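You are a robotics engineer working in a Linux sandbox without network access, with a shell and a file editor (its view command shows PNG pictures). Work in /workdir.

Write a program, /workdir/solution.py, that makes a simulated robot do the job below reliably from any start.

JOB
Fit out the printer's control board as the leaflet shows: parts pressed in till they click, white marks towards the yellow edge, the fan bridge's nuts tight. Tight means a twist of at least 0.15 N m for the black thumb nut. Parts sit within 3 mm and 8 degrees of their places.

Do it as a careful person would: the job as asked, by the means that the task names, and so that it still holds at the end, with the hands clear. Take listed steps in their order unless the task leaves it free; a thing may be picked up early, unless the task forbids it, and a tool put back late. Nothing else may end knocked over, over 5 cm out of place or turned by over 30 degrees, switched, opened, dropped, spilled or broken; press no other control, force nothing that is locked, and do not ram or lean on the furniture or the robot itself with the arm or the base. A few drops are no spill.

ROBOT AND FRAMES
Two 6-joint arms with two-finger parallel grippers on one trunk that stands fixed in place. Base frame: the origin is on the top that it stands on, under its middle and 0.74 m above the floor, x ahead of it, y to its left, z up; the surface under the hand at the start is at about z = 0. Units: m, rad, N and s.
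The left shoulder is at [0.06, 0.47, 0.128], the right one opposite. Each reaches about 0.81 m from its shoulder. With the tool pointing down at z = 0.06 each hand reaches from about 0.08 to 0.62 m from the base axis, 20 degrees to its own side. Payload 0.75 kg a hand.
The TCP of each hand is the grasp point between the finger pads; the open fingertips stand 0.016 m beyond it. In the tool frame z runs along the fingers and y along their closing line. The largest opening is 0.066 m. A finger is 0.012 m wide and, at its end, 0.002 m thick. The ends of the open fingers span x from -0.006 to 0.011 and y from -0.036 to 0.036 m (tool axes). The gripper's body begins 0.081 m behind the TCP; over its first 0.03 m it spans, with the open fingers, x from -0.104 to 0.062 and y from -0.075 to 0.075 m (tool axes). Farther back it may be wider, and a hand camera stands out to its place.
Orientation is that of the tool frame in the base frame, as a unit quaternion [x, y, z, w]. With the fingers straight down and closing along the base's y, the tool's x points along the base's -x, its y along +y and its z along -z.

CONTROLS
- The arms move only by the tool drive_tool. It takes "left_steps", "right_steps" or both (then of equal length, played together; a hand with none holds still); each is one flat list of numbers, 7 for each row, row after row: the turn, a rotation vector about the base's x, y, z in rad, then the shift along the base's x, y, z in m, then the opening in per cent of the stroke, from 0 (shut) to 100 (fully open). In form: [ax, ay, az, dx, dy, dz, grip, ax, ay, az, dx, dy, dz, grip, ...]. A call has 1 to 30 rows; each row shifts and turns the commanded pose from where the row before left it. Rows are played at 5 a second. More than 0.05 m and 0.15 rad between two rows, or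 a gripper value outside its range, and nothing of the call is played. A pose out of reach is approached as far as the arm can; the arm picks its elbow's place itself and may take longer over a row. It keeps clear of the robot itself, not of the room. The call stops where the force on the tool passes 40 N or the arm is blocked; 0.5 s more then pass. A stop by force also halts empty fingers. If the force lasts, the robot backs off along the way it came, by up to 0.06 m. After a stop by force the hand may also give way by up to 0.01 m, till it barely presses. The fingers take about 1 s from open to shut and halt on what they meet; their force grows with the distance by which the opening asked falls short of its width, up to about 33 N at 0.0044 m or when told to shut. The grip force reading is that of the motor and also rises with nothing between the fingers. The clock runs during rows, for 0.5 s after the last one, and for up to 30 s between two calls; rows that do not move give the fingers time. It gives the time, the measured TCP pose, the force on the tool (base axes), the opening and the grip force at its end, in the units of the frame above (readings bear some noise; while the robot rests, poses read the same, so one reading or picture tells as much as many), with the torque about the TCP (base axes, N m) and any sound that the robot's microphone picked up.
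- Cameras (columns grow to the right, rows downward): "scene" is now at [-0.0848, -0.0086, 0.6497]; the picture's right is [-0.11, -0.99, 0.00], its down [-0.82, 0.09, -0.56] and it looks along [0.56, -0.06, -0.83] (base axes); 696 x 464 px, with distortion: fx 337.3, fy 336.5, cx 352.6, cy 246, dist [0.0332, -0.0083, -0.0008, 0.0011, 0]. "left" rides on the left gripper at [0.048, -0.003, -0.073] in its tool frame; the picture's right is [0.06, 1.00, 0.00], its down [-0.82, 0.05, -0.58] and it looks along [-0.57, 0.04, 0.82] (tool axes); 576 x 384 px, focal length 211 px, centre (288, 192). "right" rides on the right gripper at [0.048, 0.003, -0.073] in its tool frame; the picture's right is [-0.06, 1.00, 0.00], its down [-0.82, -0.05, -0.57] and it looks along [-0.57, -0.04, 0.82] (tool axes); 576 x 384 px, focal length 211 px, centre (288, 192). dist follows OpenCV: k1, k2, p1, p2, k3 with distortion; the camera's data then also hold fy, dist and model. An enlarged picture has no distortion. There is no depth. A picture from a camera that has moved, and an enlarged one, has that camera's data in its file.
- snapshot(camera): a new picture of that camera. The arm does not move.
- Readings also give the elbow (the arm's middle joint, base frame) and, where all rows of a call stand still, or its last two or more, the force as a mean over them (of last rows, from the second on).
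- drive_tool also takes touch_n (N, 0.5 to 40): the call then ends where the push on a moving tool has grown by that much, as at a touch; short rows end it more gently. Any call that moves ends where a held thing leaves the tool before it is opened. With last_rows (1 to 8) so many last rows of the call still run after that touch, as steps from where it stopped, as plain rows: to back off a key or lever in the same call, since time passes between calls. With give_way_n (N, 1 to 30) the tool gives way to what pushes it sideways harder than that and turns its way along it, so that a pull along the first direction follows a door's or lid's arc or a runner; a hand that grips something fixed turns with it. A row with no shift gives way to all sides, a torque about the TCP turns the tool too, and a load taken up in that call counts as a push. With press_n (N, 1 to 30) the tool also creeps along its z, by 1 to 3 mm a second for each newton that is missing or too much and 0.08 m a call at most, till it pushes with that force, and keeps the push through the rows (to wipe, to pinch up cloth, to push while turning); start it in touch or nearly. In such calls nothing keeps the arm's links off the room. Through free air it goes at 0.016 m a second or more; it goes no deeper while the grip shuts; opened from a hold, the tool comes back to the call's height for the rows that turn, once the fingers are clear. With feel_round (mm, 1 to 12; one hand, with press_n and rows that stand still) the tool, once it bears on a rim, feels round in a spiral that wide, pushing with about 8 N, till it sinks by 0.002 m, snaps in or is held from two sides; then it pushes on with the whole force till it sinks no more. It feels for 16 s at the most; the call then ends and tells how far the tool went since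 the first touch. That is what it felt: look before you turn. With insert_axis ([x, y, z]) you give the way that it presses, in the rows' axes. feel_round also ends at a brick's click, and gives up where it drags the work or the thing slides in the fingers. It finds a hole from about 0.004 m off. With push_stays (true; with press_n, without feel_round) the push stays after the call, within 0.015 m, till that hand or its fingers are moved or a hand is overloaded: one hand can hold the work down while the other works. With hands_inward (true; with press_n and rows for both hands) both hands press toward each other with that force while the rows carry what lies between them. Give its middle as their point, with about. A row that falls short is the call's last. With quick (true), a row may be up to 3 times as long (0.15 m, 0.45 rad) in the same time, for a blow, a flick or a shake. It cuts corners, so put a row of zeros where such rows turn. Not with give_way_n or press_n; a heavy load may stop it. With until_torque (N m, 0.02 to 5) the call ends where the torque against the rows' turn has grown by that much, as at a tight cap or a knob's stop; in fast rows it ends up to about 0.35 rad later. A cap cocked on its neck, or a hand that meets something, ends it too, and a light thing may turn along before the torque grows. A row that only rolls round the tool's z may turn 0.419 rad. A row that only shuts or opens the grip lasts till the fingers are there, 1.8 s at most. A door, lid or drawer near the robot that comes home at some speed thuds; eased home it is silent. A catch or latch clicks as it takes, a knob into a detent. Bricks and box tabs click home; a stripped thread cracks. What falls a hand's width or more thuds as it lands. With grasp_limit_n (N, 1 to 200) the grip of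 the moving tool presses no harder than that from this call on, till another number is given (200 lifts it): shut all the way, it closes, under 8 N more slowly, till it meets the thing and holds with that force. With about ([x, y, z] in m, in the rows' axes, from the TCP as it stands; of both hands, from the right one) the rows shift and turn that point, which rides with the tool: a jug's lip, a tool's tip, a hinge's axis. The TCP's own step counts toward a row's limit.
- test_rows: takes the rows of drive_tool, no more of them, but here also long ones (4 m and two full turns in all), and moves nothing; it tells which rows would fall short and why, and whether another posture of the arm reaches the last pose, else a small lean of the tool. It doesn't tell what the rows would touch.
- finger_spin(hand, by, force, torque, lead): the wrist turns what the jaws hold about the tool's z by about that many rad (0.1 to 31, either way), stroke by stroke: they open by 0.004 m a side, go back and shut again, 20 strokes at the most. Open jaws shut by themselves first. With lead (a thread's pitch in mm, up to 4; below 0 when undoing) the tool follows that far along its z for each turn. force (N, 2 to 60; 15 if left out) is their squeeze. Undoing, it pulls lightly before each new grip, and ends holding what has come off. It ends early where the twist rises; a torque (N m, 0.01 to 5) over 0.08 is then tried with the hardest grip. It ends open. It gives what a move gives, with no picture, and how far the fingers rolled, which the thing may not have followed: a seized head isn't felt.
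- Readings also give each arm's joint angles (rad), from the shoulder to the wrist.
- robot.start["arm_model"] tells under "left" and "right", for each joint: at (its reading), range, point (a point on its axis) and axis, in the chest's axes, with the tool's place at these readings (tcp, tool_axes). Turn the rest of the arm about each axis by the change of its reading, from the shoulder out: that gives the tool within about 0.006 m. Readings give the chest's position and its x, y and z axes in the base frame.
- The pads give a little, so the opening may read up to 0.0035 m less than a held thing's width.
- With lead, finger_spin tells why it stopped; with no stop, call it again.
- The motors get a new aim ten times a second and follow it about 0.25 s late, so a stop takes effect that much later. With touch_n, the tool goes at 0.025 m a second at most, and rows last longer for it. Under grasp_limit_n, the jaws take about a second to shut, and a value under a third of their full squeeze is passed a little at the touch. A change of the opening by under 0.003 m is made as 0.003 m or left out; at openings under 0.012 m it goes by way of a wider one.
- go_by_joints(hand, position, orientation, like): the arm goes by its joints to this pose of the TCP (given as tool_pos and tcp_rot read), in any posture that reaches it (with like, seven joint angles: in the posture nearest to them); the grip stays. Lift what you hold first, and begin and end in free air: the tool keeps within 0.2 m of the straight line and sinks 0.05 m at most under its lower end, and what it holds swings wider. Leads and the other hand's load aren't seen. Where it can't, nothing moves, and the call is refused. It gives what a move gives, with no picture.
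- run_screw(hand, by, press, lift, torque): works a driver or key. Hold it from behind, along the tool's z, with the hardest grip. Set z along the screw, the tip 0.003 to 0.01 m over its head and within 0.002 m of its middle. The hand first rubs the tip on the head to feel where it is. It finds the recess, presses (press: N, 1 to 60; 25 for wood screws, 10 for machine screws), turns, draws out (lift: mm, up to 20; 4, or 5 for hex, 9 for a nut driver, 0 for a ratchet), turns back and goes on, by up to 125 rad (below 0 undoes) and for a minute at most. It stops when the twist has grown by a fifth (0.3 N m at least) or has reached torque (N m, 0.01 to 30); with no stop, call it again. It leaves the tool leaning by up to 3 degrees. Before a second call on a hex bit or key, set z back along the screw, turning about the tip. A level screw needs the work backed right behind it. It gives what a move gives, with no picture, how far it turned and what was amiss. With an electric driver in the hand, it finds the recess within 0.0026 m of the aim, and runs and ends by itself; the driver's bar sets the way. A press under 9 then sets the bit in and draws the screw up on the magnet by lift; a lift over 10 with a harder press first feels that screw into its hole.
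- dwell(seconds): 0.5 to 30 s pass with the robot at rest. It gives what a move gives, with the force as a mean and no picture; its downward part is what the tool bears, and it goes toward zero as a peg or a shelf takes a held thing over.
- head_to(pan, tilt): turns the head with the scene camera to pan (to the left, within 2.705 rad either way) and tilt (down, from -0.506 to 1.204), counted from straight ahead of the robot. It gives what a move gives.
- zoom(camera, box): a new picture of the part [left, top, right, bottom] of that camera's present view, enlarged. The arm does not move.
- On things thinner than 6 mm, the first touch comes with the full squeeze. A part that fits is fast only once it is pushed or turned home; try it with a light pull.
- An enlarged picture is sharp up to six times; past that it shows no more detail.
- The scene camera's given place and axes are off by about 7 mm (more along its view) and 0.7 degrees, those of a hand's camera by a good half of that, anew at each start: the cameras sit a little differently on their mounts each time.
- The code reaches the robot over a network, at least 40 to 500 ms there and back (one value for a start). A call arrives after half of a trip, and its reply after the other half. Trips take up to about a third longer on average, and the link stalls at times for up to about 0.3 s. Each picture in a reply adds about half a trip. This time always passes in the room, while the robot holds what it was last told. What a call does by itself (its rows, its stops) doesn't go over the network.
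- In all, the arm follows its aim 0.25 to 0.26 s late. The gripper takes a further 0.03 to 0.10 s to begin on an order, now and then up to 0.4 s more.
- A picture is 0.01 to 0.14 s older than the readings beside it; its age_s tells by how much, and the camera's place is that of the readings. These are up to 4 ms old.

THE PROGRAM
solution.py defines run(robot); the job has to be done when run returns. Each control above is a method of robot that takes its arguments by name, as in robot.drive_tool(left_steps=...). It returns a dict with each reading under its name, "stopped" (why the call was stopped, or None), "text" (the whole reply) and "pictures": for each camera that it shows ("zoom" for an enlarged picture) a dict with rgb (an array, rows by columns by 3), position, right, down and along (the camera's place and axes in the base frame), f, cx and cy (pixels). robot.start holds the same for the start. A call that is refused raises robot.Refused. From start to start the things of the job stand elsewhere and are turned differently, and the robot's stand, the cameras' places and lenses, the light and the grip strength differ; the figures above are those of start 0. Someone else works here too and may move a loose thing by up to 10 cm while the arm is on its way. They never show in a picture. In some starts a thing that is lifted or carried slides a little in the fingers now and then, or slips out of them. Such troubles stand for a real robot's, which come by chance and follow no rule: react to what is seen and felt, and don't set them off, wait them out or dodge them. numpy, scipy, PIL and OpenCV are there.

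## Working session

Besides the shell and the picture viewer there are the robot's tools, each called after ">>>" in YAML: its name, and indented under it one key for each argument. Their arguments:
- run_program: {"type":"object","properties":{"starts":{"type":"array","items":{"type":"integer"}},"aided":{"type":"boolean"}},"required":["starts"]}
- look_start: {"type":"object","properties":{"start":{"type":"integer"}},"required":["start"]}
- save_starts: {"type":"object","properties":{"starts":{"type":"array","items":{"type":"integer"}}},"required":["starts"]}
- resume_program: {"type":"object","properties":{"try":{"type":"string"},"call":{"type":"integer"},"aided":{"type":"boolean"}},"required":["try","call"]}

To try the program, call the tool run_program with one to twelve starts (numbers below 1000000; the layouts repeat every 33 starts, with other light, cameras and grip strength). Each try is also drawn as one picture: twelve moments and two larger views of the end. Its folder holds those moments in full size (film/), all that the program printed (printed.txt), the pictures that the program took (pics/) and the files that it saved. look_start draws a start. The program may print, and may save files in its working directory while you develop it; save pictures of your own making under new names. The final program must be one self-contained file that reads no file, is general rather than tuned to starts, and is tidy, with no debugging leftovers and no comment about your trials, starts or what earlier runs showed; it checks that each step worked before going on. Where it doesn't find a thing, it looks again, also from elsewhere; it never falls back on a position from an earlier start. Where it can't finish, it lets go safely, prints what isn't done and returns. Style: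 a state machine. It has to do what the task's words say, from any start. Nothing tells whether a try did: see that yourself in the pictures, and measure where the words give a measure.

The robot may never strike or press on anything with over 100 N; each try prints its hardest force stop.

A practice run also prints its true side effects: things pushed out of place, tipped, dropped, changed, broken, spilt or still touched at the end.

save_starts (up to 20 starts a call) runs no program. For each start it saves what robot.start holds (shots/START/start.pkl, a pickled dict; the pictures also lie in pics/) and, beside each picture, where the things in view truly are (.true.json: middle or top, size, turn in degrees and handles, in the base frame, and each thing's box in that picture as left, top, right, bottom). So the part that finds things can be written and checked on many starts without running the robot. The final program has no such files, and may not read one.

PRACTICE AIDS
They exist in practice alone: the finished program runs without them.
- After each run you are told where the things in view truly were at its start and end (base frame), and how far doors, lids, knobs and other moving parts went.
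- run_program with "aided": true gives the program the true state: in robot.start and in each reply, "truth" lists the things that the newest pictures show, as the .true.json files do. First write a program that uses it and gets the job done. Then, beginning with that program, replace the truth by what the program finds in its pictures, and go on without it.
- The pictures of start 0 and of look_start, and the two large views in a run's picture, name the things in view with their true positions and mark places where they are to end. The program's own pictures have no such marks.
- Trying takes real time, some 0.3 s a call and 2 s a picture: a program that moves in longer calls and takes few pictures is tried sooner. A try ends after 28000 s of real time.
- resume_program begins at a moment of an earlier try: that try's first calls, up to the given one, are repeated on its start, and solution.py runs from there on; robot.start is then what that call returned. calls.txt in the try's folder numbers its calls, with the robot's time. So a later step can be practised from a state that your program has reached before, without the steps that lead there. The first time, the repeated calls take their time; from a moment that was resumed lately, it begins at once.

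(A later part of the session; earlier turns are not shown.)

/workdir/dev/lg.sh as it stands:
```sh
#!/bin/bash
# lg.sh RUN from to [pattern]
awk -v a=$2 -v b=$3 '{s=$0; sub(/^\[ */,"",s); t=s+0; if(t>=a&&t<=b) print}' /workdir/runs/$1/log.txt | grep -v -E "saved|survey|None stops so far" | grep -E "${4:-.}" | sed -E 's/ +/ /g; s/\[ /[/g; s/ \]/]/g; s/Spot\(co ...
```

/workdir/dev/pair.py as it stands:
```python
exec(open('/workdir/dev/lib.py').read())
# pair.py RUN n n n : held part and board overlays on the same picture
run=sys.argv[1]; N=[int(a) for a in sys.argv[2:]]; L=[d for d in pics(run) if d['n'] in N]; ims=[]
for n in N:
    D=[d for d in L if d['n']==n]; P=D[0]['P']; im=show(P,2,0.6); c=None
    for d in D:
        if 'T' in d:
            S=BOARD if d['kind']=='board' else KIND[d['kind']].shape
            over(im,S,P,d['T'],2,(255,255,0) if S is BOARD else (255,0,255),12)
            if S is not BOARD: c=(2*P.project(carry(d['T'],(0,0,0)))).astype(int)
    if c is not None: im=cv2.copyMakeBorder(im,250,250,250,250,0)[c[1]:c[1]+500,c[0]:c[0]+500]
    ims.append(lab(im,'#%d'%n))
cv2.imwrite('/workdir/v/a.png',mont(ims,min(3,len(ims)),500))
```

```bash
cd /workdir; W=200 dev/lg.sh 037_start45 2512 2730 | grep -v "grip\|roll -" | head -170
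```

```text
[2512 #1676] STATE check_nut thumb nut cpu 105
[2512 #1677] watch right thumb nut OK e 0.71 c 0.98 seen 187 sure inf turned 3.6 side 0.8 depth -0.2 (raw -0.2 0.5deg) sd 0.9
[2512 #1677] placed e 0.62 [2. 1.1 -160.72] [0.77 -0.97 -1.06] board [344.69 -96.36]
[2514 #1678] STATE begin_part thumb nut cpu 106
[2514 #1678] STATE find thumb nut cpu 106
[2514 #1678] STATE pick thumb nut cpu 106
[2514 #1678] first grasp right z [-0.21 0.15 -0.97] y [-0.59 -0.81 0.] tip [-0.53 0.39 5.05] w 23.8 c 0.17 lean 14 slant 0
[2520 #1681] watch right thumb nut OK e 0.66 c 0.98 seen 195 sure 181 turned 2.4 side 0.1 depth -0.4 (raw -0.1 0.5deg) sd 0.9
[2520 #1681] afloat 2.3 -> 1.5
[2522 #1683] settled True [0.09 -0.14 -0.01 0.29 -0.67 0.35]
[2525 #1685] settled True [0.16 0. -0.15 0.01 -0.46 0.34]
[2528 #1687] STATE inspect thumb nut cpu 106
[2528 #1688] watch right thumb nut OK e 0.64 c 0.98 seen 190 sure 181 turned 2.0 side 0.0 depth -0.1 (raw -1.1 0.4deg) sd 0.9
[2528 #1688] next grasp (2.4) None | held z [-0.2 0.16 -0.97] y [-0.61 -0.79 -0.] tip [-0.62 0.5 4.67] w 23.9 c 0.00
[2528 #1688] STATE start_nut thumb nut cpu 106
[2533 #1691] watch right thumb nut OK e 0.61 c 0.99 seen 184 sure 181 turned 0.1 side 0.0 depth -0.0 (raw -0.2 0.6deg) sd 0.9
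[2533 #1691] TROUBLE the socket is not to be made out
[2533 #1691] STATE recover thumb nut cpu 107
[2542 #1696] board now [347.36 -95.98 63.64] [-0.1 -0.02 -1.49]
[2542 #1696] STATE inspect thumb nut cpu 108
[2542 #1697] watch right thumb nut OK e 0.62 c 0.95 seen 187 sure 181 turned 0.6 side 0.1 depth -0.2 (raw -0.6 0.0deg) sd 1.9
[2542 #1697] next grasp (2.6) None | held z [-0.2 0.17 -0.97] y [-0.62 -0.78 -0.01] tip [-0.81 0.7 4.53] w 23.9 c 0.00
[2542 #1697] STATE start_nut thumb nut cpu 108
[2550 #1700] watch right thumb nut OK e 0.55 c 0.98 seen 185 sure 181 turned 0.2 side 0.1 depth -0.1 (raw -0.1 0.3deg) sd 1.7
[2550 #1700] sight e 0.63 seen 188 board off [0.06 -0.04 0.1] [-0.36 0.53 0.29] => turn [-0.1 -0.4 0.06] end [1.06 -1.09 10.66]
[2556 #1705] settled True [-0.01 -0.17 0.04 -0.68 0.3 0.05]
[2562 #1711] push 4 F [-0.58 -0.35 8.7] turn [0.05 -0.11 -0.1] end [0.61 0.46 5.94] open 22.7
[2562 #1711] landed
[2562 #1712] watch right thumb nut OK e 0.57 c 0.99 seen 185 sure 181 turned 0.2 side 0.0 depth -0.1 (raw -0.1 0.4deg) sd 1.6
[2562 #1712] TROUBLE the socket is not to be made out
[2562 #1712] STATE recover thumb nut cpu 109
[2571 #1717] board now [347.36 -95.98 63.64] [-0.1 -0.02 -1.49]
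[2571 #1717] STATE inspect thumb nut cpu 110
[2571 #1718] watch right thumb nut OK e 0.54 c 0.98 seen 184 sure 181 turned 3.7 side 0.0 depth -0.2 (raw -0.1 3.8deg) sd 2.2
[2571 #1718] next grasp (2.3) None | held z [-0.19 0.13 -0.97] y [-0.58 -0.82 0.] tip [-1.01 0.79 4.22] w 23.5 c 0.00
[2571 #1718] STATE start_nut thumb nut cpu 110
[2579 #1721] watch right thumb nut OK e 0.41 c 1.00 seen 184 sure 181 turned 1.9 side 2.2 depth 0.6 (raw -0.3 0.3deg) sd 1.3
[2579 #1721] sight e 0.65 seen 277 board off [0.08 0.3 0.21] [-0.48 0.21 1.62] => turn [1.38 0.91 -0.11] end [2.02 -0.14 8.04]
[2581 #1723] settled True [-0.2 0.08 -0.16 0.43 -0.24 0.77]
[2586 #1727] push 4 F [-1.01 -2.71 10.02] turn [0.17 -0.11 -0.2] end [1.05 0.46 7.42] open 22.3
[2586 #1727] landed
[2586 #1728] watch right thumb nut OK e 0.44 c 0.99 seen 188 sure 181 turned 0.5 side 0.1 depth -0.2 (raw +0.4 0.3deg) sd 1.2
[2586 #1728] sight e 0.64 seen 309 board off [0.06 -0.01 0.25] [0.37 0.4 1.02] => turn [-0.3 -0.65 -0.11] end [1.71 -0.41 8.12]
[2588 #1731] risen False e 0.73
[2590 #1733] risen False e 0.65
[2590 #1733] lifted True [-0.63 0.35 12.75]
[2590 #1734] watch right thumb nut OK e 0.45 c 1.00 seen 187 sure 181 turned 0.2 side 0.1 depth 0.0 (raw +0.2 0.3deg) sd 1.1
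[2590 #1734] sight e 0.68 seen 314 board off [-0.79 -0.36 0.26] [1. 0.28 -0.84] => turn [-0.74 0.05 0.46] end [-0.3 -0.13 14.58]
[2598 #1741] settled False [0.33 0.3 0.01 1.53 -0.21 0.47]
[2601 #1744] push 4 F [-6.59 -7.94 13.03] turn [-0.15 -0.05 0.09] end [0.71 -0.19 9.78] open 22.3
[2601 #1744] landed
[2601 #1745] watch right thumb nut OK e 0.46 c 0.99 seen 180 sure 181 turned 0.3 side 0.2 depth -0.0 (raw +0.2 0.6deg) sd 1.1
[2601 #1745] sight e 0.73 seen 326 board off [-0.62 -0.32 -0.01] [1.32 0.91 -0.55] => turn [-0.25 -0.37 0.48] end [1.55 -0.41 9.42]
[2603 #1748] risen True e 0.62
[2605 #1749] lifted False [0.72 -0.54 9.07]
[2605 #1749] STATE screw thumb nut cpu 112
[2611 #1755] watch right thumb nut OK e 0.53 c 0.98 seen 171 sure inf turned 1.4 side 3.9 depth 1.1 (raw -1.1 0.4deg) sd 0.8
[2611 #1755] placed e 0.66 [-1.42 -1.83 -0.53] [-0.5 0.07 5.22] board [348.7 -93.86]
[2616 #1759] settled False [0.3 0.32 -0.05 0.4 -1.09 -2.13]
[2618 #1761] push 3 F [1.6 2.1 7.7] turn [-0.18 0.88 -0.34] end [-0.75 0.64 6.77] open 22.7
[2624 #1762] roll 5.40 True q6 2.69 T 0.00 F [4.8 8.9 8.9] tcp [394.86 0.43 125.73] lean 3.5 elbow 0.47
[2624 #1762] STATE screw thumb nut cpu 112
[2631 #1768] watch right thumb nut OK e 0.62 c 0.98 seen 169 sure inf turned 9.2 side 0.9 depth -1.5 (raw -0.5 1.9deg) sd 0.9
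[2631 #1768] placed e 0.71 [-1.76 -0.17 58.14] [0.14 -0.68 1.8] board [348.7 -93.86]
[2635 #1772] settled False [0.16 0.45 -0.06 1.66 -0.38 -1.99]
[2637 #1774] push 3 F [2.7 3.6 10.9] turn [0.21 0.57 58.28] end [-0.43 1.31 5.13] open 22.3
[2644 #1775] roll 5.40 True q6 2.69 T 0.05 F [0.1 0.5 3.3] tcp [395.68 1.45 122.94] lean 3.5 elbow 0.47
[2644 #1775] STATE screw thumb nut cpu 113
[2652 #1781] watch right thumb nut OK e 0.69 c 0.99 seen 174 sure inf turned 7.1 side 2.8 depth -1.9 (raw -0.5 1.0deg) sd 0.9
[2652 #1781] placed e 0.63 [-0.53 1.15 114.41] [-0.11 -0.5 1.36] board [348.7 -93.86]
[2655 #1784] settled True [-0.18 -0.32 -0.13 0.14 0.24 1.25]
[2657 #1786] push 0 F [-4. -4.9 -3.6] turn [0.43 0.4 114.38] end [-1.14 1.26 4.67] open 22.7
[2662 #1787] roll 5.40 True q6 2.70 T 0.05 F [-2.6 -3.5 -0.8] tcp [393.26 0.75 122.56] lean 2.7 elbow 0.46
[2662 #1787] STATE screw thumb nut cpu 113
[2670 #1793] watch right thumb nut OK e 0.69 c 0.99 seen 181 sure inf turned 3.6 side 1.2 depth -0.2 (raw -0.0 0.4deg) sd 0.9
[2670 #1793] placed e 0.69 [-0.06 0.36 164.95] [0.05 1.17 4.09] board [347.79 -93.26]
[2674 #1797] settled False [0.01 -0.18 0.05 -1.08 -1.06 2.37]
[2676 #1799] push 0 F [-1.3 -2.2 0.3] turn [0.21 0.09 165.79] end [-2.02 -1.58 6.09] open 22.7
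[2681 #1800] roll 5.40 True q6 2.69 T 0.01 F [-1.2 -0.1 -7.3] tcp [392.05 1.72 126.71] lean 3.1 elbow 0.44
[2681 #1800] STATE screw thumb nut cpu 113
[2689 #1806] watch right thumb nut OK e 0.42 c 0.93 seen 154 sure inf turned 5.8 side 2.4 depth -1.0 (raw +0.5 3.8deg) sd 1.0
[2689 #1806] placed e 0.71 [9.92 -1.99 -146.] [2.93 -1.01 -4.06] board [349.39 -93.51]
[2689 #1806] TROUBLE the nut is off its stud
[2689 #1806] STATE recover thumb nut cpu 113
[2692 #1809] STATE pick thumb nut cpu 113
[2692 #1809] first grasp left z [0.08 -0.25 -0.97] y [0.95 0.31 0.] tip [0. -0.01 7.46] w 23.8 c 1.90 lean 11 slant 0
[2704 #1812] watch left thumb nut OK e 0.56 c 0.98 seen 184 sure 150 turned 8.3 side 2.3 depth -2.6 (raw -0.5 0.3deg) sd 1.1
[2704 #1812] afloat 94.7 -> 94.7
[2704 #1812] TROUBLE a pose is out of reach
[2704 #1812] STATE recover thumb nut cpu 114
[2708 #1815] STATE pick thumb nut cpu 114
[2708 #1815] first grasp left z [-0.26 0. -0.97] y [0. -1. 0.] tip [-0.66 0. 5.05] w 23.8 c 0.30 lean 15 slant 0
[2715 #1818] watch left thumb nut OK e 0.62 c 0.98 seen 192 sure 150 turned 1.0 side 0.7 depth -0.9 (raw -0.2 0.0deg) sd 1.1
[2715 #1818] afloat 95.0 -> 95.0
[2717 #1820] settled False [0.11 -0.22 -0.1 -1.63 0.91 -1.97]
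[2721 #1824] settled False [0.22 0.04 0.42 -0.55 -0.12 -1.3]
[2724 #1826] STATE inspect thumb nut cpu 114
[2724 #1827] watch left thumb nut OK e 0.63 c 0.98 seen 174 sure 150 turned 5.3 side 0.1 depth -0.1 (raw +0.2 0.3deg) sd 1.2
[2724 #1827] next grasp (4.7) None | held z [-0.34 0.01 -0.94] y [0.03 -1. -0.02] tip [-0.96 0.1 6.51] w 23.5 c 0.00
[2724 #1827] STATE start_nut thumb nut cpu 114
[2728 #1829] reply drive_tool stopped in row 4 (left hand): the arm was blocked; the commanded pose is now the measured one stops so far: 3, the hardest at 40 N | stopped in row 4 (left hand): the arm
[2728 #1829] TROUBLE stopped in row 4 (left hand): the arm was blocked; the commanded pose is now the measured one
[2728 #1829] STATE recover thumb nut cpu 114
```

```bash
cd /workdir; grep -n "TROUBLE\|STATE lay_bridge\|STATE start_nut\|STATE check_nut" runs/037_start47/log.txt | cut -c1-130 | tail -32; grep -n "TROUBLE\|STATE lay_bridge\|STATE start_nut\|STATE check_nut" runs/037_start44/log.txt | cut -c1-130 | tail -22
```

```text
86:[ 266 #132] TROUBLE the blue driver is not where it was
340:[ 814 #410] TROUBLE the processor is not as it was
581:[1414 #712] TROUBLE stopped in row 11 (right hand): the force on the tool passed its limit at 40 N (the readings are from afte
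632:[1535 #764] TROUBLE stopped in row 10 (right hand): the force on the tool passed its limit at 40 N (the readings are from afte
657:[1584 #791] TROUBLE stopped in row 11 (right hand): the force on the tool passed its limit at 42 N (the readings are from afte
803:[1773 #890] TROUBLE the red fuse was missed
1395:[2435 #1237] STATE lay_bridge fan bridge cpu 107
1525:[2569 #1315] STATE start_nut thumb nut cpu 112
1642:[2702 #1388] TROUBLE the nut is off its stud
1669:[2730 #1404] STATE start_nut thumb nut cpu 116
1700:[2765 #1427] TROUBLE stopped in row 1 (left hand): the held thing left the tool; the commanded pose is now the measured one
1705:[2768 #1429] TROUBLE the thumb nut has slipped out
1774:[2845 #1468] STATE start_nut thumb nut cpu 120
1866:[2931 #1530] TROUBLE the nut is off its stud
1892:[2958 #1545] STATE start_nut thumb nut cpu 126
1894:[2964 #1546] TROUBLE stopped in row 24 (left hand): the held thing left the tool; the commanded pose is now the measured one
1899:[2967 #1548] TROUBLE the thumb nut has slipped out
2093:[3394 #1780] TROUBLE stopped in row 11 (right hand): the force on the tool passed its limit at 40 N (the readings are from af
834:[1634 #993] STATE lay_bridge fan bridge cpu 64
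863:[1677 #1023] STATE start_nut thumb nut cpu 66
936:[1818 #1115] STATE check_nut thumb nut cpu 70
955:[1850 #1136] TROUBLE the thumb nut had to be set down
975:[1890 #1163] TROUBLE the thumb nut had to be set down
995:[1933 #1192] TROUBLE the thumb nut had to be set down
1015:[1973 #1220] TROUBLE the thumb nut had to be set down
1039:[2043 #1266] TROUBLE the thumb nut had to be set down
1060:[2086 #1294] TROUBLE the thumb nut had to be set down
1080:[2127 #1320] TROUBLE the thumb nut had to be set down
1100:[2180 #1350] TROUBLE the thumb nut had to be set down
1120:[2218 #1375] TROUBLE the thumb nut had to be set down
1140:[2267 #1404] TROUBLE the thumb nut had to be set down
1158:[2308 #1425] STATE start_nut thumb nut cpu 102
1232:[2439 #1513] STATE check_nut thumb nut cpu 106
```

```bash
cd /workdir; W=180 dev/lg.sh 037_start47 2569 2768 | grep -v "grip\|roll -\|settled\|STATE screw\|push" | head -70; echo; W=200 dev/lg.sh 037_start44 1818 1935 | grep -v "grip\|roll -\|settled"
```

```text
[2569 #1314] STATE inspect thumb nut cpu 111
[2569 #1315] watch left thumb nut OK e 0.67 c 0.99 seen 183 sure 179 turned 0.8 side 0.2 depth -0.1 (raw -1.3 0.1deg) sd 0.8
[2569 #1315] next grasp (0.5) None | held z [0.01 0.01 -1.] y [-0.58 0.82 0.] tip [-0.82 -0.59 3.9] w 23.9 c 0.00
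[2569 #1315] STATE start_nut thumb nut cpu 112
[2588 #1320] watch left thumb nut OK e 0.62 c 0.99 seen 185 sure 179 turned 0.3 side 0.1 depth -0.0 (raw -0.3 0.8deg) sd 0.8
[2588 #1320] sight e 0.59 seen 562 board off [-1.38 -0.85 -0.18] [-0.6 0.1 1.32] => turn [1.86 -0.35 0.95] end [1.99 0.03 13.]
[2599 #1328] landed
[2599 #1329] watch left thumb nut OK e 0.61 c 0.99 seen 191 sure 179 turned 0.6 side 0.1 depth -0.1 (raw -0.3 1.0deg) sd 0.8
[2599 #1329] sight e 0.57 seen 551 board off [-1.01 -1.11 -0.09] [-0.88 -0.56 2.51] => turn [0. 0.01 -0.04] end [0.93 -0.63 3.68]
[2605 #1330] roll 4.79 True q6 2.66 T 0.01 F [0.3 -0.9 14.] tcp [372.13 105.78 125.1] lean 3.2 elbow 1.27
[2605 #1331] watch left thumb nut OK e 0.35 c 0.95 seen 183 sure 179 turned 0.4 side 0.3 depth 0.1 (raw -0.3 0.7deg) sd 0.8
[2605 #1331] sight e 0.67 seen 402 board off [-0.32 -1.09 -0.01] [-0.6 -0.57 2.09] => turn [-0.12 -2.82 85.33] end [0.83 0.23 2.79]
[2616 #1337] watch left thumb nut OK e 0.60 c 0.99 seen 194 sure inf turned 6.8 side 0.2 depth -0.6 (raw -0.4 1.3deg) sd 0.8
[2616 #1337] placed e 0.62 [1.19 -2.34 80.33] [0.74 -0.35 4.41] board [331.24 200.89]
[2628 #1343] roll 5.40 True q6 2.70 T 0.04 F [1.9 -3.1 9.5] tcp [374.52 105.16 121.99] lean 2.3 elbow 1.27
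[2637 #1349] watch left thumb nut OK e 0.64 c 0.98 seen 193 sure inf turned 2.9 side 1.2 depth -0.6 (raw -0.2 0.3deg) sd 0.9
[2637 #1349] placed e 0.62 [0.97 -2.45 133.46] [0.65 -0.52 3.26] board [331.24 200.89]
[2650 #1356] roll 5.40 True q6 2.68 T 0.04 F [3.7 -4.3 11.2] tcp [376.24 104.23 122.79] lean 2.9 elbow 1.28
[2658 #1362] watch left thumb nut OK e 0.66 c 0.99 seen 188 sure inf turned 3.5 side 1.3 depth -0.6 (raw -0.1 0.6deg) sd 0.9
[2658 #1362] placed e 0.60 [1.71 2.75 -173.26] [-0.1 -0.63 4.16] board [331.24 200.89]
[2672 #1369] roll 5.40 True q6 2.69 T 0.03 F [2.7 -3.1 4.4] tcp [370.35 103.21 123.32] lean 2.2 elbow 1.26
[2680 #1375] watch left thumb nut OK e 0.68 c 0.99 seen 190 sure inf turned 5.3 side 2.8 depth 0.3 (raw +0.5 0.7deg) sd 0.9
[2680 #1375] placed e 0.65 [1.72 1.78 -116.28] [-0.71 0.13 2.28] board [329.84 199.53]
[2693 #1382] roll 5.40 True q6 2.69 T 0.01 F [-1.7 -0.5 6.5] tcp [362.8 100.79 123.7] lean 2.0 elbow 1.28
[2702 #1388] watch left thumb nut OK e 0.68 c 0.99 seen 187 sure inf turned 2.7 side 1.3 depth 0.7 (raw +0.1 0.3deg) sd 0.9
[2702 #1388] placed e 0.47 [1.96 -1.06 -65.73] [-3.44 2.25 1.06] board [329.84 199.53]
[2702 #1388] TROUBLE the nut is off its stud
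[2702 #1388] STATE recover thumb nut cpu 115
[2707 #1391] STATE pick thumb nut cpu 115
[2707 #1391] first grasp left z [0. 0. -1.] y [0.95 -0.31 0.] tip [0.99 3.04 4.1] w 23.8 c 0.14 lean 1 slant 0
[2719 #1395] watch left thumb nut OK e 0.71 c 0.99 seen 185 sure 245 turned 1.3 side 0.4 depth 0.3 (raw +0.0 0.0deg) sd 1.0
[2719 #1395] afloat 95.4 -> 95.4
[2730 #1403] STATE inspect thumb nut cpu 116
[2730 #1404] watch left thumb nut OK e 0.67 c 0.96 seen 184 sure 245 turned 10.0 side 1.0 depth 1.0 (raw -0.1 0.2deg) sd 1.0
[2730 #1404] next grasp (1.6) None | held z [-0.1 0.14 -0.99] y [0.95 -0.27 -0.14] tip [0.32 2.93 4.7] w 24.1 c 0.00
[2730 #1404] STATE start_nut thumb nut cpu 116
[2742 #1408] watch left thumb nut OK e 0.42 c 0.92 seen 176 sure 245 turned 1.0 side 1.7 depth 0.7 (raw -0.4 0.3deg) sd 1.1
[2742 #1408] sight e 0.60 seen 441 board off [-1.87 -1.16 3.1] [-0.78 -0.66 9.2] => turn [-1.36 0.12 -4.92] end [2.16 2.67 11.86]
[2756 #1418] landed
[2756 #1419] watch left thumb nut OK e 0.44 c 0.95 seen 170 sure 245 turned 0.2 side 0.2 depth 0.1 (raw +0.2 0.7deg) sd 1.0
[2756 #1419] sight e 0.64 seen 315 board off [-0.67 0.05 0.58] [-0.35 0.44 2.84] => turn [1.09 1.13 2.13] end [0.59 2.32 9.89]
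[2759 #1422] risen False e 0.62
[2762 #1424] risen False e 0.60
[2762 #1424] lifted True [5.94 2.33 13.78]
[2762 #1425] watch left thumb nut OK e 0.45 c 0.96 seen 177 sure 245 turned 4.1 side 0.4 depth 0.5 (raw -0.2 0.7deg) sd 0.8
[2762 #1425] sight e 0.67 seen 411 board off [-2.55 -2.72 -0.7] [-0.93 -0.16 9.87] => turn [2.29 -3.21 3.97] end [0.21 2.38 6.13]
[2765 #1427] reply drive_tool stopped in row 1 (left hand): the held thing left the tool; the commanded pose is now the measured one stops so far: 3, the hardest at 42 N | stopped 
[2765 #1427] TROUBLE stopped in row 1 (left hand): the held thing left the tool; the commanded pose is now the measured one
[2765 #1427] STATE recover thumb nut cpu 118
[2768 #1429] STATE inspect thumb nut cpu 118
[2768 #1429] TROUBLE the thumb nut has slipped out
[2768 #1429] STATE recover thumb nut cpu 118

[1818 #1115] STATE check_nut thumb nut cpu 70
[1818 #1116] watch right thumb nut OK e 0.70 c 0.98 seen 183 sure inf turned 1.3 side 1.1 depth -0.5 (raw -0.3 0.3deg) sd 0.9
[1818 #1116] placed e 0.57 [-2.49 -1.45 -148.59] [-0.96 -0.19 -1.07] board [282.67 1.14]
[1820 #1117] STATE begin_part thumb nut cpu 71
[1820 #1117] STATE find thumb nut cpu 71
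[1820 #1117] STATE pick thumb nut cpu 71
[1820 #1117] first grasp right z [0. 0. -1.] y [0.95 -0.31 0.] tip [0. 0. 4.1] w 23.8 c 0.07 lean 1 slant 0
[1826 #1120] watch right thumb nut OK e 0.64 c 0.99 seen 184 sure 199 turned 0.6 side 1.3 depth 0.1 (raw -0.2 0.2deg) sd 1.0
[1826 #1120] afloat 2.1 -> 1.1
[1836 #1128] STATE inspect thumb nut cpu 72
[1836 #1129] watch right thumb nut OK e 0.67 c 0.97 seen 186 sure 199 turned 2.8 side 0.5 depth -0.0 (raw -0.4 0.3deg) sd 0.9
[1836 #1129] next grasp (8.0) None | held z [-0. -0.01 -1.] y [0.96 -0.26 -0.] tip [-0.37 -1.03 3.67] w 23.9 c 0.00
[1836 #1129] STATE put_down thumb nut cpu 72
[1850 #1136] TROUBLE the thumb nut had to be set down
[1850 #1136] STATE recover thumb nut cpu 72
[1852 #1138] STATE find thumb nut cpu 72
[1854 #1140] look around [325.13 -282.1 10.]
[1854 #1140] examine 'black', ([328.37, -283.87, 10.]), area=248.0)
[1857 #1143] locate thumb nut e 0.67 c 0.84 seen 199 score 356 [325.26 -283.33 16.75] tilt 1
[1861 #1146] locate thumb nut e 0.65 c 0.99 seen 199 score 576 [325.23 -281.83 16.37] tilt 1
[1861 #1146] STATE pick thumb nut cpu 74
[1861 #1146] first grasp right z [0. 0. -1.] y [0. -1. 0.] tip [0. 0. 4.1] w 23.8 c 0.08 lean 1 slant 0
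[1869 #1149] watch right thumb nut OK e 0.66 c 0.99 seen 173 sure 214 turned 1.0 side 0.4 depth -0.3 (raw -0.0 0.4deg) sd 0.9
[1869 #1149] afloat 2.4 -> 1.3
[1876 #1154] STATE inspect thumb nut cpu 74
[1876 #1155] watch right thumb nut OK e 0.65 c 0.97 seen 183 sure 214 turned 2.0 side 0.3 depth -0.1 (raw -0.9 0.2deg) sd 0.9
[1876 #1155] next grasp (9.0) None | held z [0.01 -0.02 -1.] y [-0.03 -1. 0.02] tip [-0.6 -0.03 4.71] w 23.5 c 0.00
[1876 #1155] STATE put_down thumb nut cpu 75
[1890 #1163] TROUBLE the thumb nut had to be set down
[1890 #1163] STATE recover thumb nut cpu 75
[1892 #1165] STATE find thumb nut cpu 75
[1895 #1167] look around [379.83 -218.3 10.]
[1895 #1167] examine 'black', ([381.6 , -222.07, 10.]), area=244.0)
[1898 #1170] locate thumb nut e 0.65 c 0.92 seen 196 score 447 [380.27 -219.73 15.79] tilt 1
[1903 #1173] locate thumb nut e 0.64 c 1.00 seen 207 score 577 [380.09 -218.79 15.74] tilt 1
[1903 #1173] STATE pick thumb nut cpu 77
[1903 #1173] first grasp right z [-0. 0. -1.] y [0.59 0.81 0.] tip [-0. 0. 4.1] w 23.8 c 0.08 lean 1 slant 0
[1910 #1176] watch right thumb nut OK e 0.72 c 0.99 seen 181 sure 209 turned 0.9 side 0.2 depth -0.3 (raw -0.1 0.4deg) sd 0.9
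[1910 #1176] afloat 2.0 -> 1.2
[1919 #1183] STATE inspect thumb nut cpu 77
[1919 #1184] watch right thumb nut OK e 0.66 c 0.97 seen 179 sure 209 turned 2.3 side 0.3 depth -0.0 (raw -0.4 0.2deg) sd 0.9
[1919 #1184] next grasp (10.0) None | held z [-0. -0.01 -1.] y [0.56 0.83 -0.01] tip [0.48 -0.52 4.48] w 23.9 c 0.00
[1919 #1184] STATE put_down thumb nut cpu 77
[1933 #1192] TROUBLE the thumb nut had to be set down
[1933 #1192] STATE recover thumb nut cpu 77
[1935 #1194] STATE find thumb nut cpu 77
```

```bash
cd /workdir; python3 dev/pair.py 037_start45 1691 1700 1712 1721 1728 1806; sed -n '/class Matcher/,/^def locate/p' src/30_vision.py
```

```text
class Matcher:
    """Fits one shape to one picture. `hidden` are (shape, pose in the camera's frame) that may cover it."""

    def __init__(self, picture, shape, near, hidden=(), margin=10.0):
        self.picture, self.shape, self.hidden = picture, shape, hidden
        self.large = shape.radius > 60
        if self.large:
            self.coarse, self.to_coarse = picture.scaled(min(1.0, 260 / picture.size[0])), np.eye(4)
        else:
            self.coarse, from_coarse = picture.window(near, shape.radius + margin, 2.0)
            self.to_coarse = inverse(from_coarse)
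        self.cues = Cues(self.coarse, surroundings=not self.large)

    def nearness(self, T):
        """How much larger the shape looks at this pose than at the distance that scores are reckoned for."""
        return 1.0 if self.large else self.coarse.focal / 2 / norm(carry(T, self.shape.middle))

    def sight(self, T, faces, edges):
        eye = inverse(T)[:3, 3]

        def wanted(points):
            points = carry(T, points)
            keep = self.picture.shows(points)
            for shape, place in self.hidden:
                k = np.flatnonzero(keep & shape_may_cover(shape, place, points))
                if len(k):
                    keep[k] = shape.cast(inverse(place)[:3, 3], points[k] @ place[:3, :3])[0] > 0.995
            return keep

        if self.large:
            distance = norm(carry(T, self.shape.middle))
            low, high = [(self.picture.size * s - self.picture.centre) / self.picture.focal * distance for s in (0, 1)]
            corners = carry(T, self.shape.hull)
            if corners[:, 2].min() > 15:
                spread = corners[:, :2] / corners[:, 2:] * distance
                low, high = np.maximum(low, spread.min(0)), np.minimum(high, spread.max(0))
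            rays, area = ray_grid(low, np.maximum(high, low + 1), distance, 2 * faces, T[:3, :3].T)
        else:
            rays, area = self.shape.rays_from(eye, faces)
        return self.shape.sight(eye, rays, area, wanted, edges)

    def search(self, T, pivot, spread, rounds=(2.0, 2.0, 1.2, 1.2, 0.7), count=150):
        """Seeks the best pose near T. `spread` is the doubt in turn about the pivot and in shift."""
        sight = self.sight(T, 260, 320)
        if len(sight.edge) < 8:
            return T
        start = self.to_coarse @ T
        score, centre = self.cues.scorer(start, sight), carry(start, pivot)
        root = twice(start) @ spread
        pixel = norm(centre) / self.coarse.focal
        reach = np.sqrt((root[3:5] ** 2).sum(1)).max()
        mean, scatter = np.zeros(6), np.eye(6)
        if reach > 2 * pixel:
            line = np.linspace(-2.5, 2.5, int(np.clip(5 * reach / (2 * pixel), 5, 31)) | 1)
            across = np.linalg.svd(root[3:5])[2][:2]
            tries = np.array(list(itertools.product(line, line))) @ across
            mean = tries[np.argmax(score(tries @ root.T, centre, rounds[0]) - 0.004 * (tries ** 2).sum(1))]
            scatter -= across.T @ across * (1 - min(1.0, 2.5 * pixel / reach))
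        for blur in rounds:
            tries = mean + RANDOM.normal(size=(count, 6)) @ scatter.T
            tries[0] = mean
            order = np.argsort(0.002 * (tries ** 2).sum(1) - score(tries @ root.T, centre, blur))
            best, weight = tries[order[:count // 10]], np.linspace(2, 0.2, count // 10)
            drift = best - mean
            mean = weight @ best / weight.sum()
            scatter = np.linalg.cholesky(0.75 * (drift.T * weight) @ drift / weight.sum() + 0.2 * scatter @ scatter.T
                                         + 1e-6 * np.eye(6))
        return inverse(self.to_coarse) @ nudge(root @ mean, centre) @ start

    def edge_offsets(self, T, sight, reach):
        """Seeks each edge point's edge across its direction: the normals, offsets in pixels and contrasts."""
        picture, points = self.picture, carry(T, sight.edge)
        pixel = picture.project(points)
        along = unit(picture.project(points + 0.1 * sight.tangent @ T[:3, :3].T) - pixel)
        normal = np.c_[-along[:, 1], along[:, 0]]
        step = max(0.6, reach / 9)
        offsets = np.arange(-int(reach / step) - 2, int(reach / step) + 3) * step
        line = (pixel[:, None] + offsets[None, :, None] * normal[:, None]).astype("f")
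        stride = max(1.3, 0.25 * picture.focal / points[:, 2].mean())
        profiles = [cv2.remap(picture.tone, line + (s * stride * along[:, None]).astype("f"), None, cv2.INTER_LINEAR,
                              borderMode=cv2.BORDER_REPLICATE) for s in (-1, 0, 1)]
        mean = sum(profiles) / 3
        rise, aslant = (mean[:, 2:] - mean[:, :-2]) / (2 * step), (profiles[2] - profiles[0])[:, 1:-1] / (2 * stride)
        contrast = np.sqrt(np.einsum("ijk,ijk->ij", rise, rise))
        clean = contrast - 1.5 * np.sqrt(np.einsum("ijk,ijk->ij", aslant, aslant))
        offsets = offsets[1:-1]
        peak = (contrast[:, 1:-1] >= contrast[:, :-2]) & (contrast[:, 1:-1] >= contrast[:, 2:])
        merit = peak * np.sqrt(np.clip(clean[:, 1:-1], 0, 25)) * np.exp(-(offsets[1:-1] / reach) ** 2)
        row, k = np.arange(len(pixel)), merit.argmax(1) + 1
        a, b, c = contrast[row, k - 1], contrast[row, k], contrast[row, k + 1]
        offset = offsets[k] + step * np.clip(0.5 * (a - c) / (a - 2 * b + c - 1e-6), -0.5, 0.5)
        return normal, offset, np.where(merit.max(1) > 0, clean[row, k], 0) * picture.shows(points)

    def jacobian(self, T, points, normal, pivot):
        """Pixels that edge points move along their normals per turn about the pivot and shift, in model axes."""
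        seen = carry(T, points)
        depth = seen[:, 2:]
        pull = self.picture.focal * np.c_[normal / depth, -(normal * seen[:, :2]).sum(1)[:, None] / depth ** 2]
        pull = pull @ T[:3, :3]
        return np.c_[np.cross(points - pivot, pull), pull]

    def refine(self, T, pivot, spread, prior=None, reaches=(1.2, 0.7, 0.4), most=700):
        """Draws the model's edges onto the picture's. `reaches` are in mm; the pose `prior` holds it lightly."""
        prior = T if prior is None else prior
        hold = np.diag([0.0] * 6 + [EDGE_BIAS ** -2])
        hold[:6, :6] = np.linalg.inv(spread @ spread.T)
        scale = self.picture.focal / norm(carry(T, pivot))
        sight = None
        for n, reach in enumerate(reaches):
            if n % 2 == 0:
                sight = self.sight(T, 300 if n >= len(reaches) - 2 else 1, most)
            if len(sight.edge) < 8:
                return Fit(T)
            reach = max(reach * scale, 1.5 + reach * 1.5)
            for _ in range(2):
                normal, offset, contrast = self.edge_offsets(T, sight, reach)
                J = self.jacobian(T, sight.edge, normal, pivot)
                J = np.c_[J, (J[:, 3:] * sight.outward).sum(1)]
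                found = np.clip((contrast - 0.7) / 2.5, 0, 1)
                trust = found * sight.edge_weight / (3 * max(1.0, 0.12 * scale) ** 2)
                back, step = np.r_[gap(np.eye(4), inverse(T) @ prior, pivot), 0], np.zeros(7)
                for width in (0.6, 0.35, 0.22, 0.22):
                    weight = trust / (1 + ((offset - J @ step) / (width * reach)) ** 2) ** 2
                    information = (J.T * weight) @ J
                    step = np.linalg.solve(information + hold, (J.T * weight) @ offset + hold @ back)
                T = T @ nudge(step[:6], pivot)
        information = information[:6, :6] - np.outer(information[6, :6], information[6, :6]) / (information + hold)[6, 6]
        match = found * np.exp(-0.5 * ((offset - J @ step) / max(0.7, 0.14 * scale)) ** 2)
        pixel = self.coarse.project(carry(self.to_coarse @ T, sight.face))
        colour = self.cues.lookup(0.7, sight.colour, pixel[:, 0], pixel[:, 1])
        length, size = sight.edge_weight.sum(), self.nearness(T)
        return Fit(T, float(match @ sight.edge_weight / length), float(np.mean(colour > -0.2)) if len(colour) else 0.0,
                   float(colour.sum() * sight.face_area * size ** 2 + EDGE_WORTH * (match - 0.35) @ sight.edge_weight * size),
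                   float(length), information, (hold @ (step - back))[:6])

    def track(self, T, spread, pivot=None, tries=3, enough=0.7):
        """The best fit near the expected pose T."""
        pivot = self.shape.middle if pivot is None else pivot
        fits = [self.refine(T, pivot, spread)]
        for _ in range(tries):
            if len(fits) > 1 and max(fits, key=lambda fit: fit.score).edges > enough:
                break
            fits.append(self.refine(self.search(T, pivot, spread), pivot, spread, T))
        return max(fits, key=lambda fit: fit.score)

    def templates(self, distance):
        """The shape as seen from all round: per view its orientation, flat points, colours, directions, weights."""
        key = 170.0 if distance < 350 else 750.0
        if key not in self.shape.templates:
            views = []
            for k in np.arange(110) + 0.5:
                height, bearing = 1 - k / 55, k * 2.399963
                flat = np.sqrt(1 - height ** 2)
                R = facing([flat * np.cos(bearing), flat * np.sin(bearing), height]).T
                eye = self.shape.middle - key * R[2]
                sight = self.shape.sight(eye, *self.shape.rays_from(eye, 70), most=150)
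                local = (np.vstack([sight.face, sight.edge]) - eye) @ R.T
                along = sight.tangent @ R.T
                weight = np.r_[np.full(len(sight.face), sight.face_area), EDGE_WORTH * sight.edge_weight]
                views.append((R, (key * (local[:, 0] + 1j * local[:, 1]) / local[:, 2]).astype("F"), sight.colour,
                              np.arctan2(along[:, 1], along[:, 0]), weight.astype("f")))
            self.shape.templates[key] = views
        return self.shape.templates[key]

    def recognise(self, symmetry, slack=2.0, keep=10):
        """Fits the shape, in any orientation, to what lies in the middle of the window. The best come first."""
        distance = self.coarse.focal / 2.0
        rolls = np.arange(24) * np.pi / 12
        line = np.arange(-slack, slack + 0.1, 2.0)
        shifts = (line[:, None] + 1j * line).ravel().astype("F")
        guesses = []
        for R, flat, colours, directions, weight in self.templates(distance):
            body = colours == np.bincount(colours).argmax()
            offset = flat[:len(colours)][body].mean()
            spots = 2.0 * (np.exp(1j * rolls).astype("F")[:, None, None] * (flat - offset) + shifts[:, None])
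            layers = self.cues.layers(colours, directions + rolls[:, None])[:, None]
            half = np.float32(self.coarse.centre[0])
            scores = self.cues.lookup(2.0, layers, spots.real + half, spots.imag + half) @ weight
            for k in np.argsort(-scores.max(1))[:3]:
                at = shifts[scores[k].argmax()] - np.exp(1j * rolls[k]) * offset
                guesses.append((scores[k].max(), turn(rolls[k] * Z) @ R, [at.real, at.imag, distance]))
        chosen = []
        for _, R, at in sorted(guesses, key=lambda guess: -guess[0]):
            T = inverse(self.to_coarse) @ pose(R, at) @ shift(-self.shape.middle)
            if all(angle_between(T @ S, other) > 28 * DEG for other in chosen for S in symmetry):
                chosen.append(T)
                if len(chosen) == keep:
                    break
        return chosen


def patch_near(picture, colour, near, reach):
    """The middle of the largest patch of a colour near a point of the camera's frame, and its area."""
    window, from_window = picture.window(near, reach, 2.0)
    mask = cv2.GaussianBlur(Cues(window).sharp[COLOURS.index(colour)], (0, 0), 1.5) > 0.1
    count, _, stats, middles = cv2.connectedComponentsWithStats(mask.astype("u1"))
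    if count < 2:
        return near, 0.0
    k = 1 + np.argmax(stats[1:, 4] * np.exp(-((middles[1:] - window.centre) ** 2).sum(1) / 2 / 24 ** 2))
    return from_window[:3, :3] @ window.ray(middles[k]) * norm(near), stats[k, 4] / 4


def locate(picture, kind, near, hidden):
```

View /workdir/v/a.png

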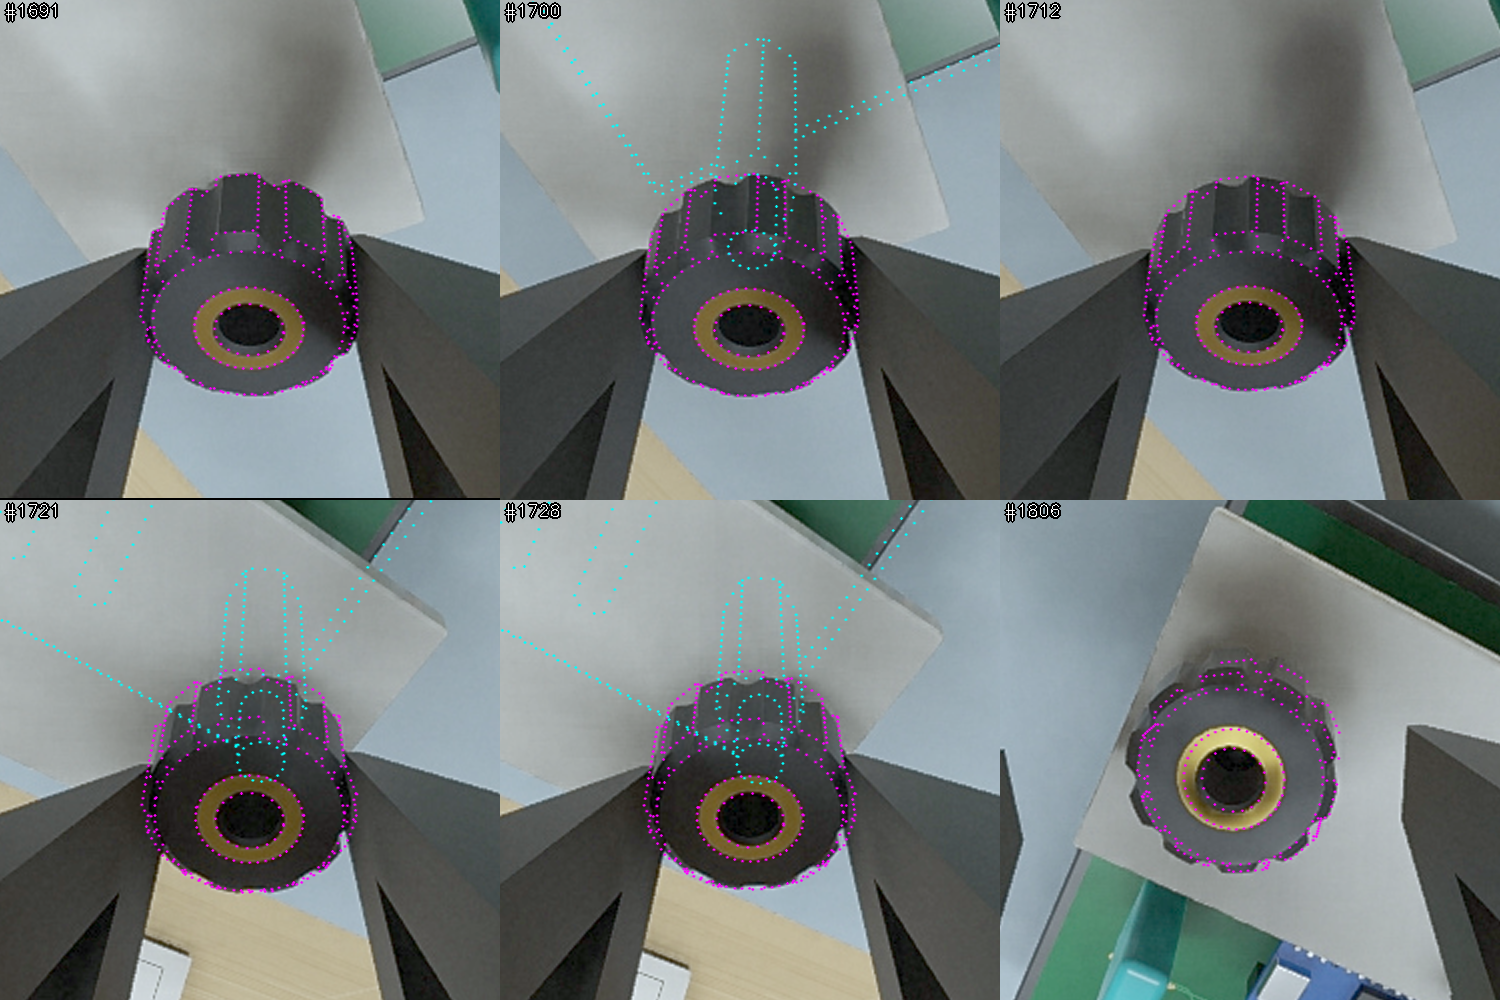

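```bash
cd /workdir; grep -H "does not sit home\|out of reach\|was missed" runs/037_*/log.txt | grep TROUBLE| cut -c6-90; W=190 dev/lg.sh 037_start45 1545 1579 | grep -v "grip\|settled"; echo; W=190 dev/lg.sh 037_start45 745 766 | grep -v "grip\|settled"
```

```text
037_start42/log.txt:[ 172 #106] TROUBLE the blue driver does not sit home
037_start45/log.txt:[ 601 #390] TROUBLE a pose is out of reach
037_start45/log.txt:[ 766 #510] TROUBLE the wireless module does not sit home
037_start45/log.txt:[ 994 #672] TROUBLE the relay does not sit home
037_start45/log.txt:[1579 #1016] TROUBLE the blue fuse does not sit home
037_start45/log.txt:[1682 #1109] TROUBLE the blue fuse does not sit home
037_start45/log.txt:[1738 #1164] TROUBLE the blue fuse does not sit home
037_start45/log.txt:[2704 #1812] TROUBLE a pose is out of reach
037_start46/log.txt:[ 291 #170] TROUBLE the blue driver does not sit home
037_start46/log.txt:[ 489 #311] TROUBLE the gold driver does not sit home
037_start46/log.txt:[1112 #698] TROUBLE the red fuse was missed
037_start46/log.txt:[1190 #752] TROUBLE the red fuse was missed
037_start47/log.txt:[1773 #890] TROUBLE the red fuse was missed
[1551 #992] push 4 F [0.54 0.48 7.91] turn [-0.09 0.74 0.25] end [-0.63 1.01 -3.14] open 4.0
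[1551 #992] landed
[1551 #993] watch left blue fuse OK e 0.44 c 0.67 seen 47 sure 0 turned 0.1 side 0.1 depth 0.1 (raw -0.1 0.2deg) sd 0.8
[1551 #993] sight e 0.85 seen 702 board off [0.22 -0. -0.15] [-0.2 0.48 0.12] => turn [-0.17 0.72 0.18] end [-0.43 0.91 -3.41]
[1553 #994] push 9 F [3.75 -5.67 14.79] turn [-0.31 0.84 0.4] end [-0.28 1.03 -3.39] open 4.0
[1554 #995] push 14 F [3.84 -4.39 19.29] turn [-0.58 1.4 0.74] end [-0.33 1.18 -3.42] open 4.0
[1555 #996] push 18 F [6.09 -9.29 23.95] turn [-0.81 1.29 0.73] end [-0.29 1.26 -3.47] open 4.0
[1556 #997] push 22 F [6.88 -8.83 27.21] turn [-0.82 1.29 0.84] end [-0.4 1.46 -3.67] open 4.0
[1558 #998] push 25 F [8.77 -12. 30.5] turn [-1.08 1.3 1.18] end [-0.1 1.72 -3.93] open 4.0
[1558 #998] STATE release blue fuse cpu 78
[1562 #1001] STATE check blue fuse cpu 78
[1562 #1002] watch left blue fuse OK e 0.44 c 0.89 seen 61 sure 0 turned 0.8 side 1.6 depth -0.1 (raw -0.0 0.2deg) sd 1.1
[1562 #1002] placed e 0.89 [-0.48 1.24 1.81] [-0.82 0.04 -1.84] board [349.27 -95.87]
[1562 #1002] sits [-0.48 1.24 1.81] [-0.68 0.09 4.81]
[1562 #1002] STATE press blue fuse cpu 78
[1569 #1008] push 10 F [-1.7 3.02 10.87] [295.26 -27.3 84.93] open 0.0
[1571 #1009] push 17 F [4.3 -6.49 24.35] [295.63 -26.21 84.86] open 0.0
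[1572 #1010] push 23 F [5.73 -7.46 31.44] [295.52 -25.55 84.68] open 0.0
[1573 #1011] push 28 F [6.17 -7.28 35.97] [296.43 -23.28 84.53] open 0.0
[1577 #1014] STATE check blue fuse cpu 78
[1577 #1015] watch left blue fuse OK e 0.29 c 0.91 seen 63 sure 0 turned 0.6 side 2.3 depth -0.3 (raw +0.2 0.1deg) sd 2.0
[1577 #1015] placed e 0.87 [-0.38 1.17 1.29] [-2.91 0.07 -2.69] board [349.27 -95.87]
[1577 #1015] sits [-0.38 1.17 1.29] [-2.78 0.11 3.96]
[1579 #1016] TROUBLE the blue fuse does not sit home
[1579 #1016] STATE recover blue fuse cpu 78

[748 #494] STATE check wireless module cpu 26
[748 #495] watch left wireless module OK e 0.43 c 0.86 seen 165 sure 159 turned 5.3 side 0.4 depth -1.8 (raw +0.8 0.8deg) sd 1.8
[748 #495] placed e 0.78 [-6.18 -0.25 0.4] [-0.35 0.98 -2.27] board [350.21 -96.75]
[748 #495] sits [-6.18 -0.25 0.4] [-0.38 1.63 3.74]
[748 #495] STATE press wireless module cpu 27
[756 #502] push 10 F [3.73 -7.85 13.73] [348.69 -93.98 78.96] open 0.0
[758 #503] push 17 F [4.73 -11.32 21.69] [347.72 -88.87 77.] open 0.0
[759 #504] push 23 F [5.29 -11.92 26.95] [346.25 -77.91 67.72] open 0.0
[760 #505] reply drive_tool stopped in row 3 (left hand): the force on the tool passed its limit at 40 N (the readings are from after the stop); the commanded pose is now the measured one st
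[760 #505] push 28 F [11.14 -25.48 29.7] [346.17 -77.57 69.19] open 0.0
[764 #508] STATE check wireless module cpu 27
[764 #509] watch left wireless module OK e 0.42 c 0.91 seen 169 sure 159 turned 4.9 side 1.0 depth -1.6 (raw +0.4 0.4deg) sd 1.9
[764 #509] placed e 0.71 [-11.1 0.33 0.89] [-0.34 0.86 -0.01] board [350.21 -96.75]
[764 #509] sits [-11.1 0.33 0.89] [-0.32 2.02 5.93]
[766 #510] TROUBLE the wireless module does not sit home
[766 #510] STATE recover wireless module cpu 27
```

```bash
cd /workdir; W=190 dev/lg.sh 037_start45 1480 1551 | grep -v "grip\|STATE" | cut -c1-150; python3 dev/pair.py 037_start45 993 1002 1015 495 509 671
```

```text
[1482 #943] watch right blue fuse OK e 0.86 c 0.99 seen 107 sure 0 turned 0.9 side 0.7 depth 0.5 (raw +0.3 0.4deg) sd 1.1
[1482 #943] afloat 2.2 -> 1.1
[1483 #944] settled True [-0.17 0. 0. -0.69 -0.54 0.39]
[1485 #945] settled True [-0.07 -0.16 -0.02 -0.2 -0.37 -0.4]
[1489 #949] watch right blue fuse OK e 0.85 c 0.97 seen 100 sure 0 turned 0.7 side 0.4 depth -0.1 (raw -0.6 0.2deg) sd 0.9
[1489 #949] next grasp (2.6) z [0.26 0. -0.97] y [0. 1. 0.] tip [-0.65 0. 8.71] w 5.0 c 1.11 | held z [-0.01 -1. -0.] y [-1. 0.01 0.] tip [0.01 -3.75 
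[1489 #949] meeting [164.28 -109.13 175.59] [0.86 -0.08 2.14 1.09 1.1 1.56]
[1504 #954] watch right blue fuse OK e 0.81 c 1.00 seen 100 sure 0 turned 0.3 side 0.0 depth -0.0 (raw -0.2 0.6deg) sd 0.9
[1504 #954] hands e 0.91 seen 53 [-0.08 0.35 0.14] [0.15 -0.48 -1.65] sd [0.76 3.31 0.24]
[1504 #955] watch left blue fuse OK e 0.78 c 0.93 seen 48 sure 0 turned 1.5 side 0.7 depth -0.3 (raw -0.9 0.9deg) sd 0.7
[1506 #956] settled True [0.04 -0.05 0.27 -1.02 0.09 1.08]
[1508 #958] settled True [0.21 -0.16 -0.26 -0.52 0.07 0.77]
[1513 #962] watch left blue fuse OK e 0.75 c 0.81 seen 48 sure 0 turned 1.3 side 0.3 depth -0.0 (raw -0.5 0.3deg) sd 0.9
[1513 #962] next grasp (0.9) None | held z [0.27 -0.01 -0.96] y [0.02 1. -0.01] tip [0.05 -0.22 8.12] w 5.2 c 0.00
[1526 #966] watch left blue fuse OK e 0.55 c 0.73 seen 49 sure 0 turned 6.0 side 0.3 depth 0.1 (raw +0.5 0.8deg) sd 0.8
[1526 #966] sight e 0.82 seen 734 board off [0.13 0.08 -0.14] [-0.38 0.45 -0.1] => turn [0.06 -5.45 0.46] end [-0.16 2.47 5.12]
[1531 #971] settled True [0.13 -0.11 -0.1 -0.3 0.36 1.73]
[1536 #976] push 4 F [2.68 -3.36 12.02] turn [-0.26 0.01 0.08] end [0.43 -0.11 -1.53] open 4.0
[1536 #976] landed
[1536 #977] watch left blue fuse OK e 0.58 c 0.64 seen 49 sure 0 turned 0.2 side 0.2 depth -0.2 (raw +0.1 0.2deg) sd 0.8
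[1536 #977] sight e 0.86 seen 709 board off [0.17 -0.01 -0.24] [-0.14 0.38 0.06] => turn [-0.37 0.3 0.14] end [-0.08 -0.02 -1.69]
[1538 #978] push 9 F [2.02 -0.98 14.59] turn [-0.53 0.64 0.59] end [-0.05 0.49 -1.65] open 4.0
[1539 #979] push 14 F [5.29 -7.44 21.45] turn [-0.93 1.21 1.05] end [0.6 1.09 -2.46] open 4.0
[1540 #980] push 18 F [7.53 -10.72 25.47] turn [-1.1 1.33 1.62] end [1.75 1.72 -3.93] open 4.0
[1542 #983] risen False e 0.86
[1544 #984] lifted True [0.11 2.03 4.19]
[1544 #985] watch left blue fuse OK e 0.44 c 0.67 seen 50 sure 0 turned 0.1 side 0.1 depth 0.0 (raw +0.0 0.4deg) sd 0.8
[1544 #985] sight e 0.88 seen 716 board off [0.17 0.06 -0.14] [-0.15 0.43 -0.16] => turn [-0.8 1.21 1.57] end [0.1 1.89 4.39]
[1548 #989] settled True [0.17 0.16 -0.13 -0.2 -0.54 0.68]
[1551 #992] push 4 F [0.54 0.48 7.91] turn [-0.09 0.74 0.25] end [-0.63 1.01 -3.14] open 4.0
[1551 #992] landed
[1551 #993] watch left blue fuse OK e 0.44 c 0.67 seen 47 sure 0 turned 0.1 side 0.1 depth 0.1 (raw -0.1 0.2deg) sd 0.8
[1551 #993] sight e 0.85 seen 702 board off [0.22 -0. -0.15] [-0.2 0.48 0.12] => turn [-0.17 0.72 0.18] end [-0.43 0.91 -3.41]
```

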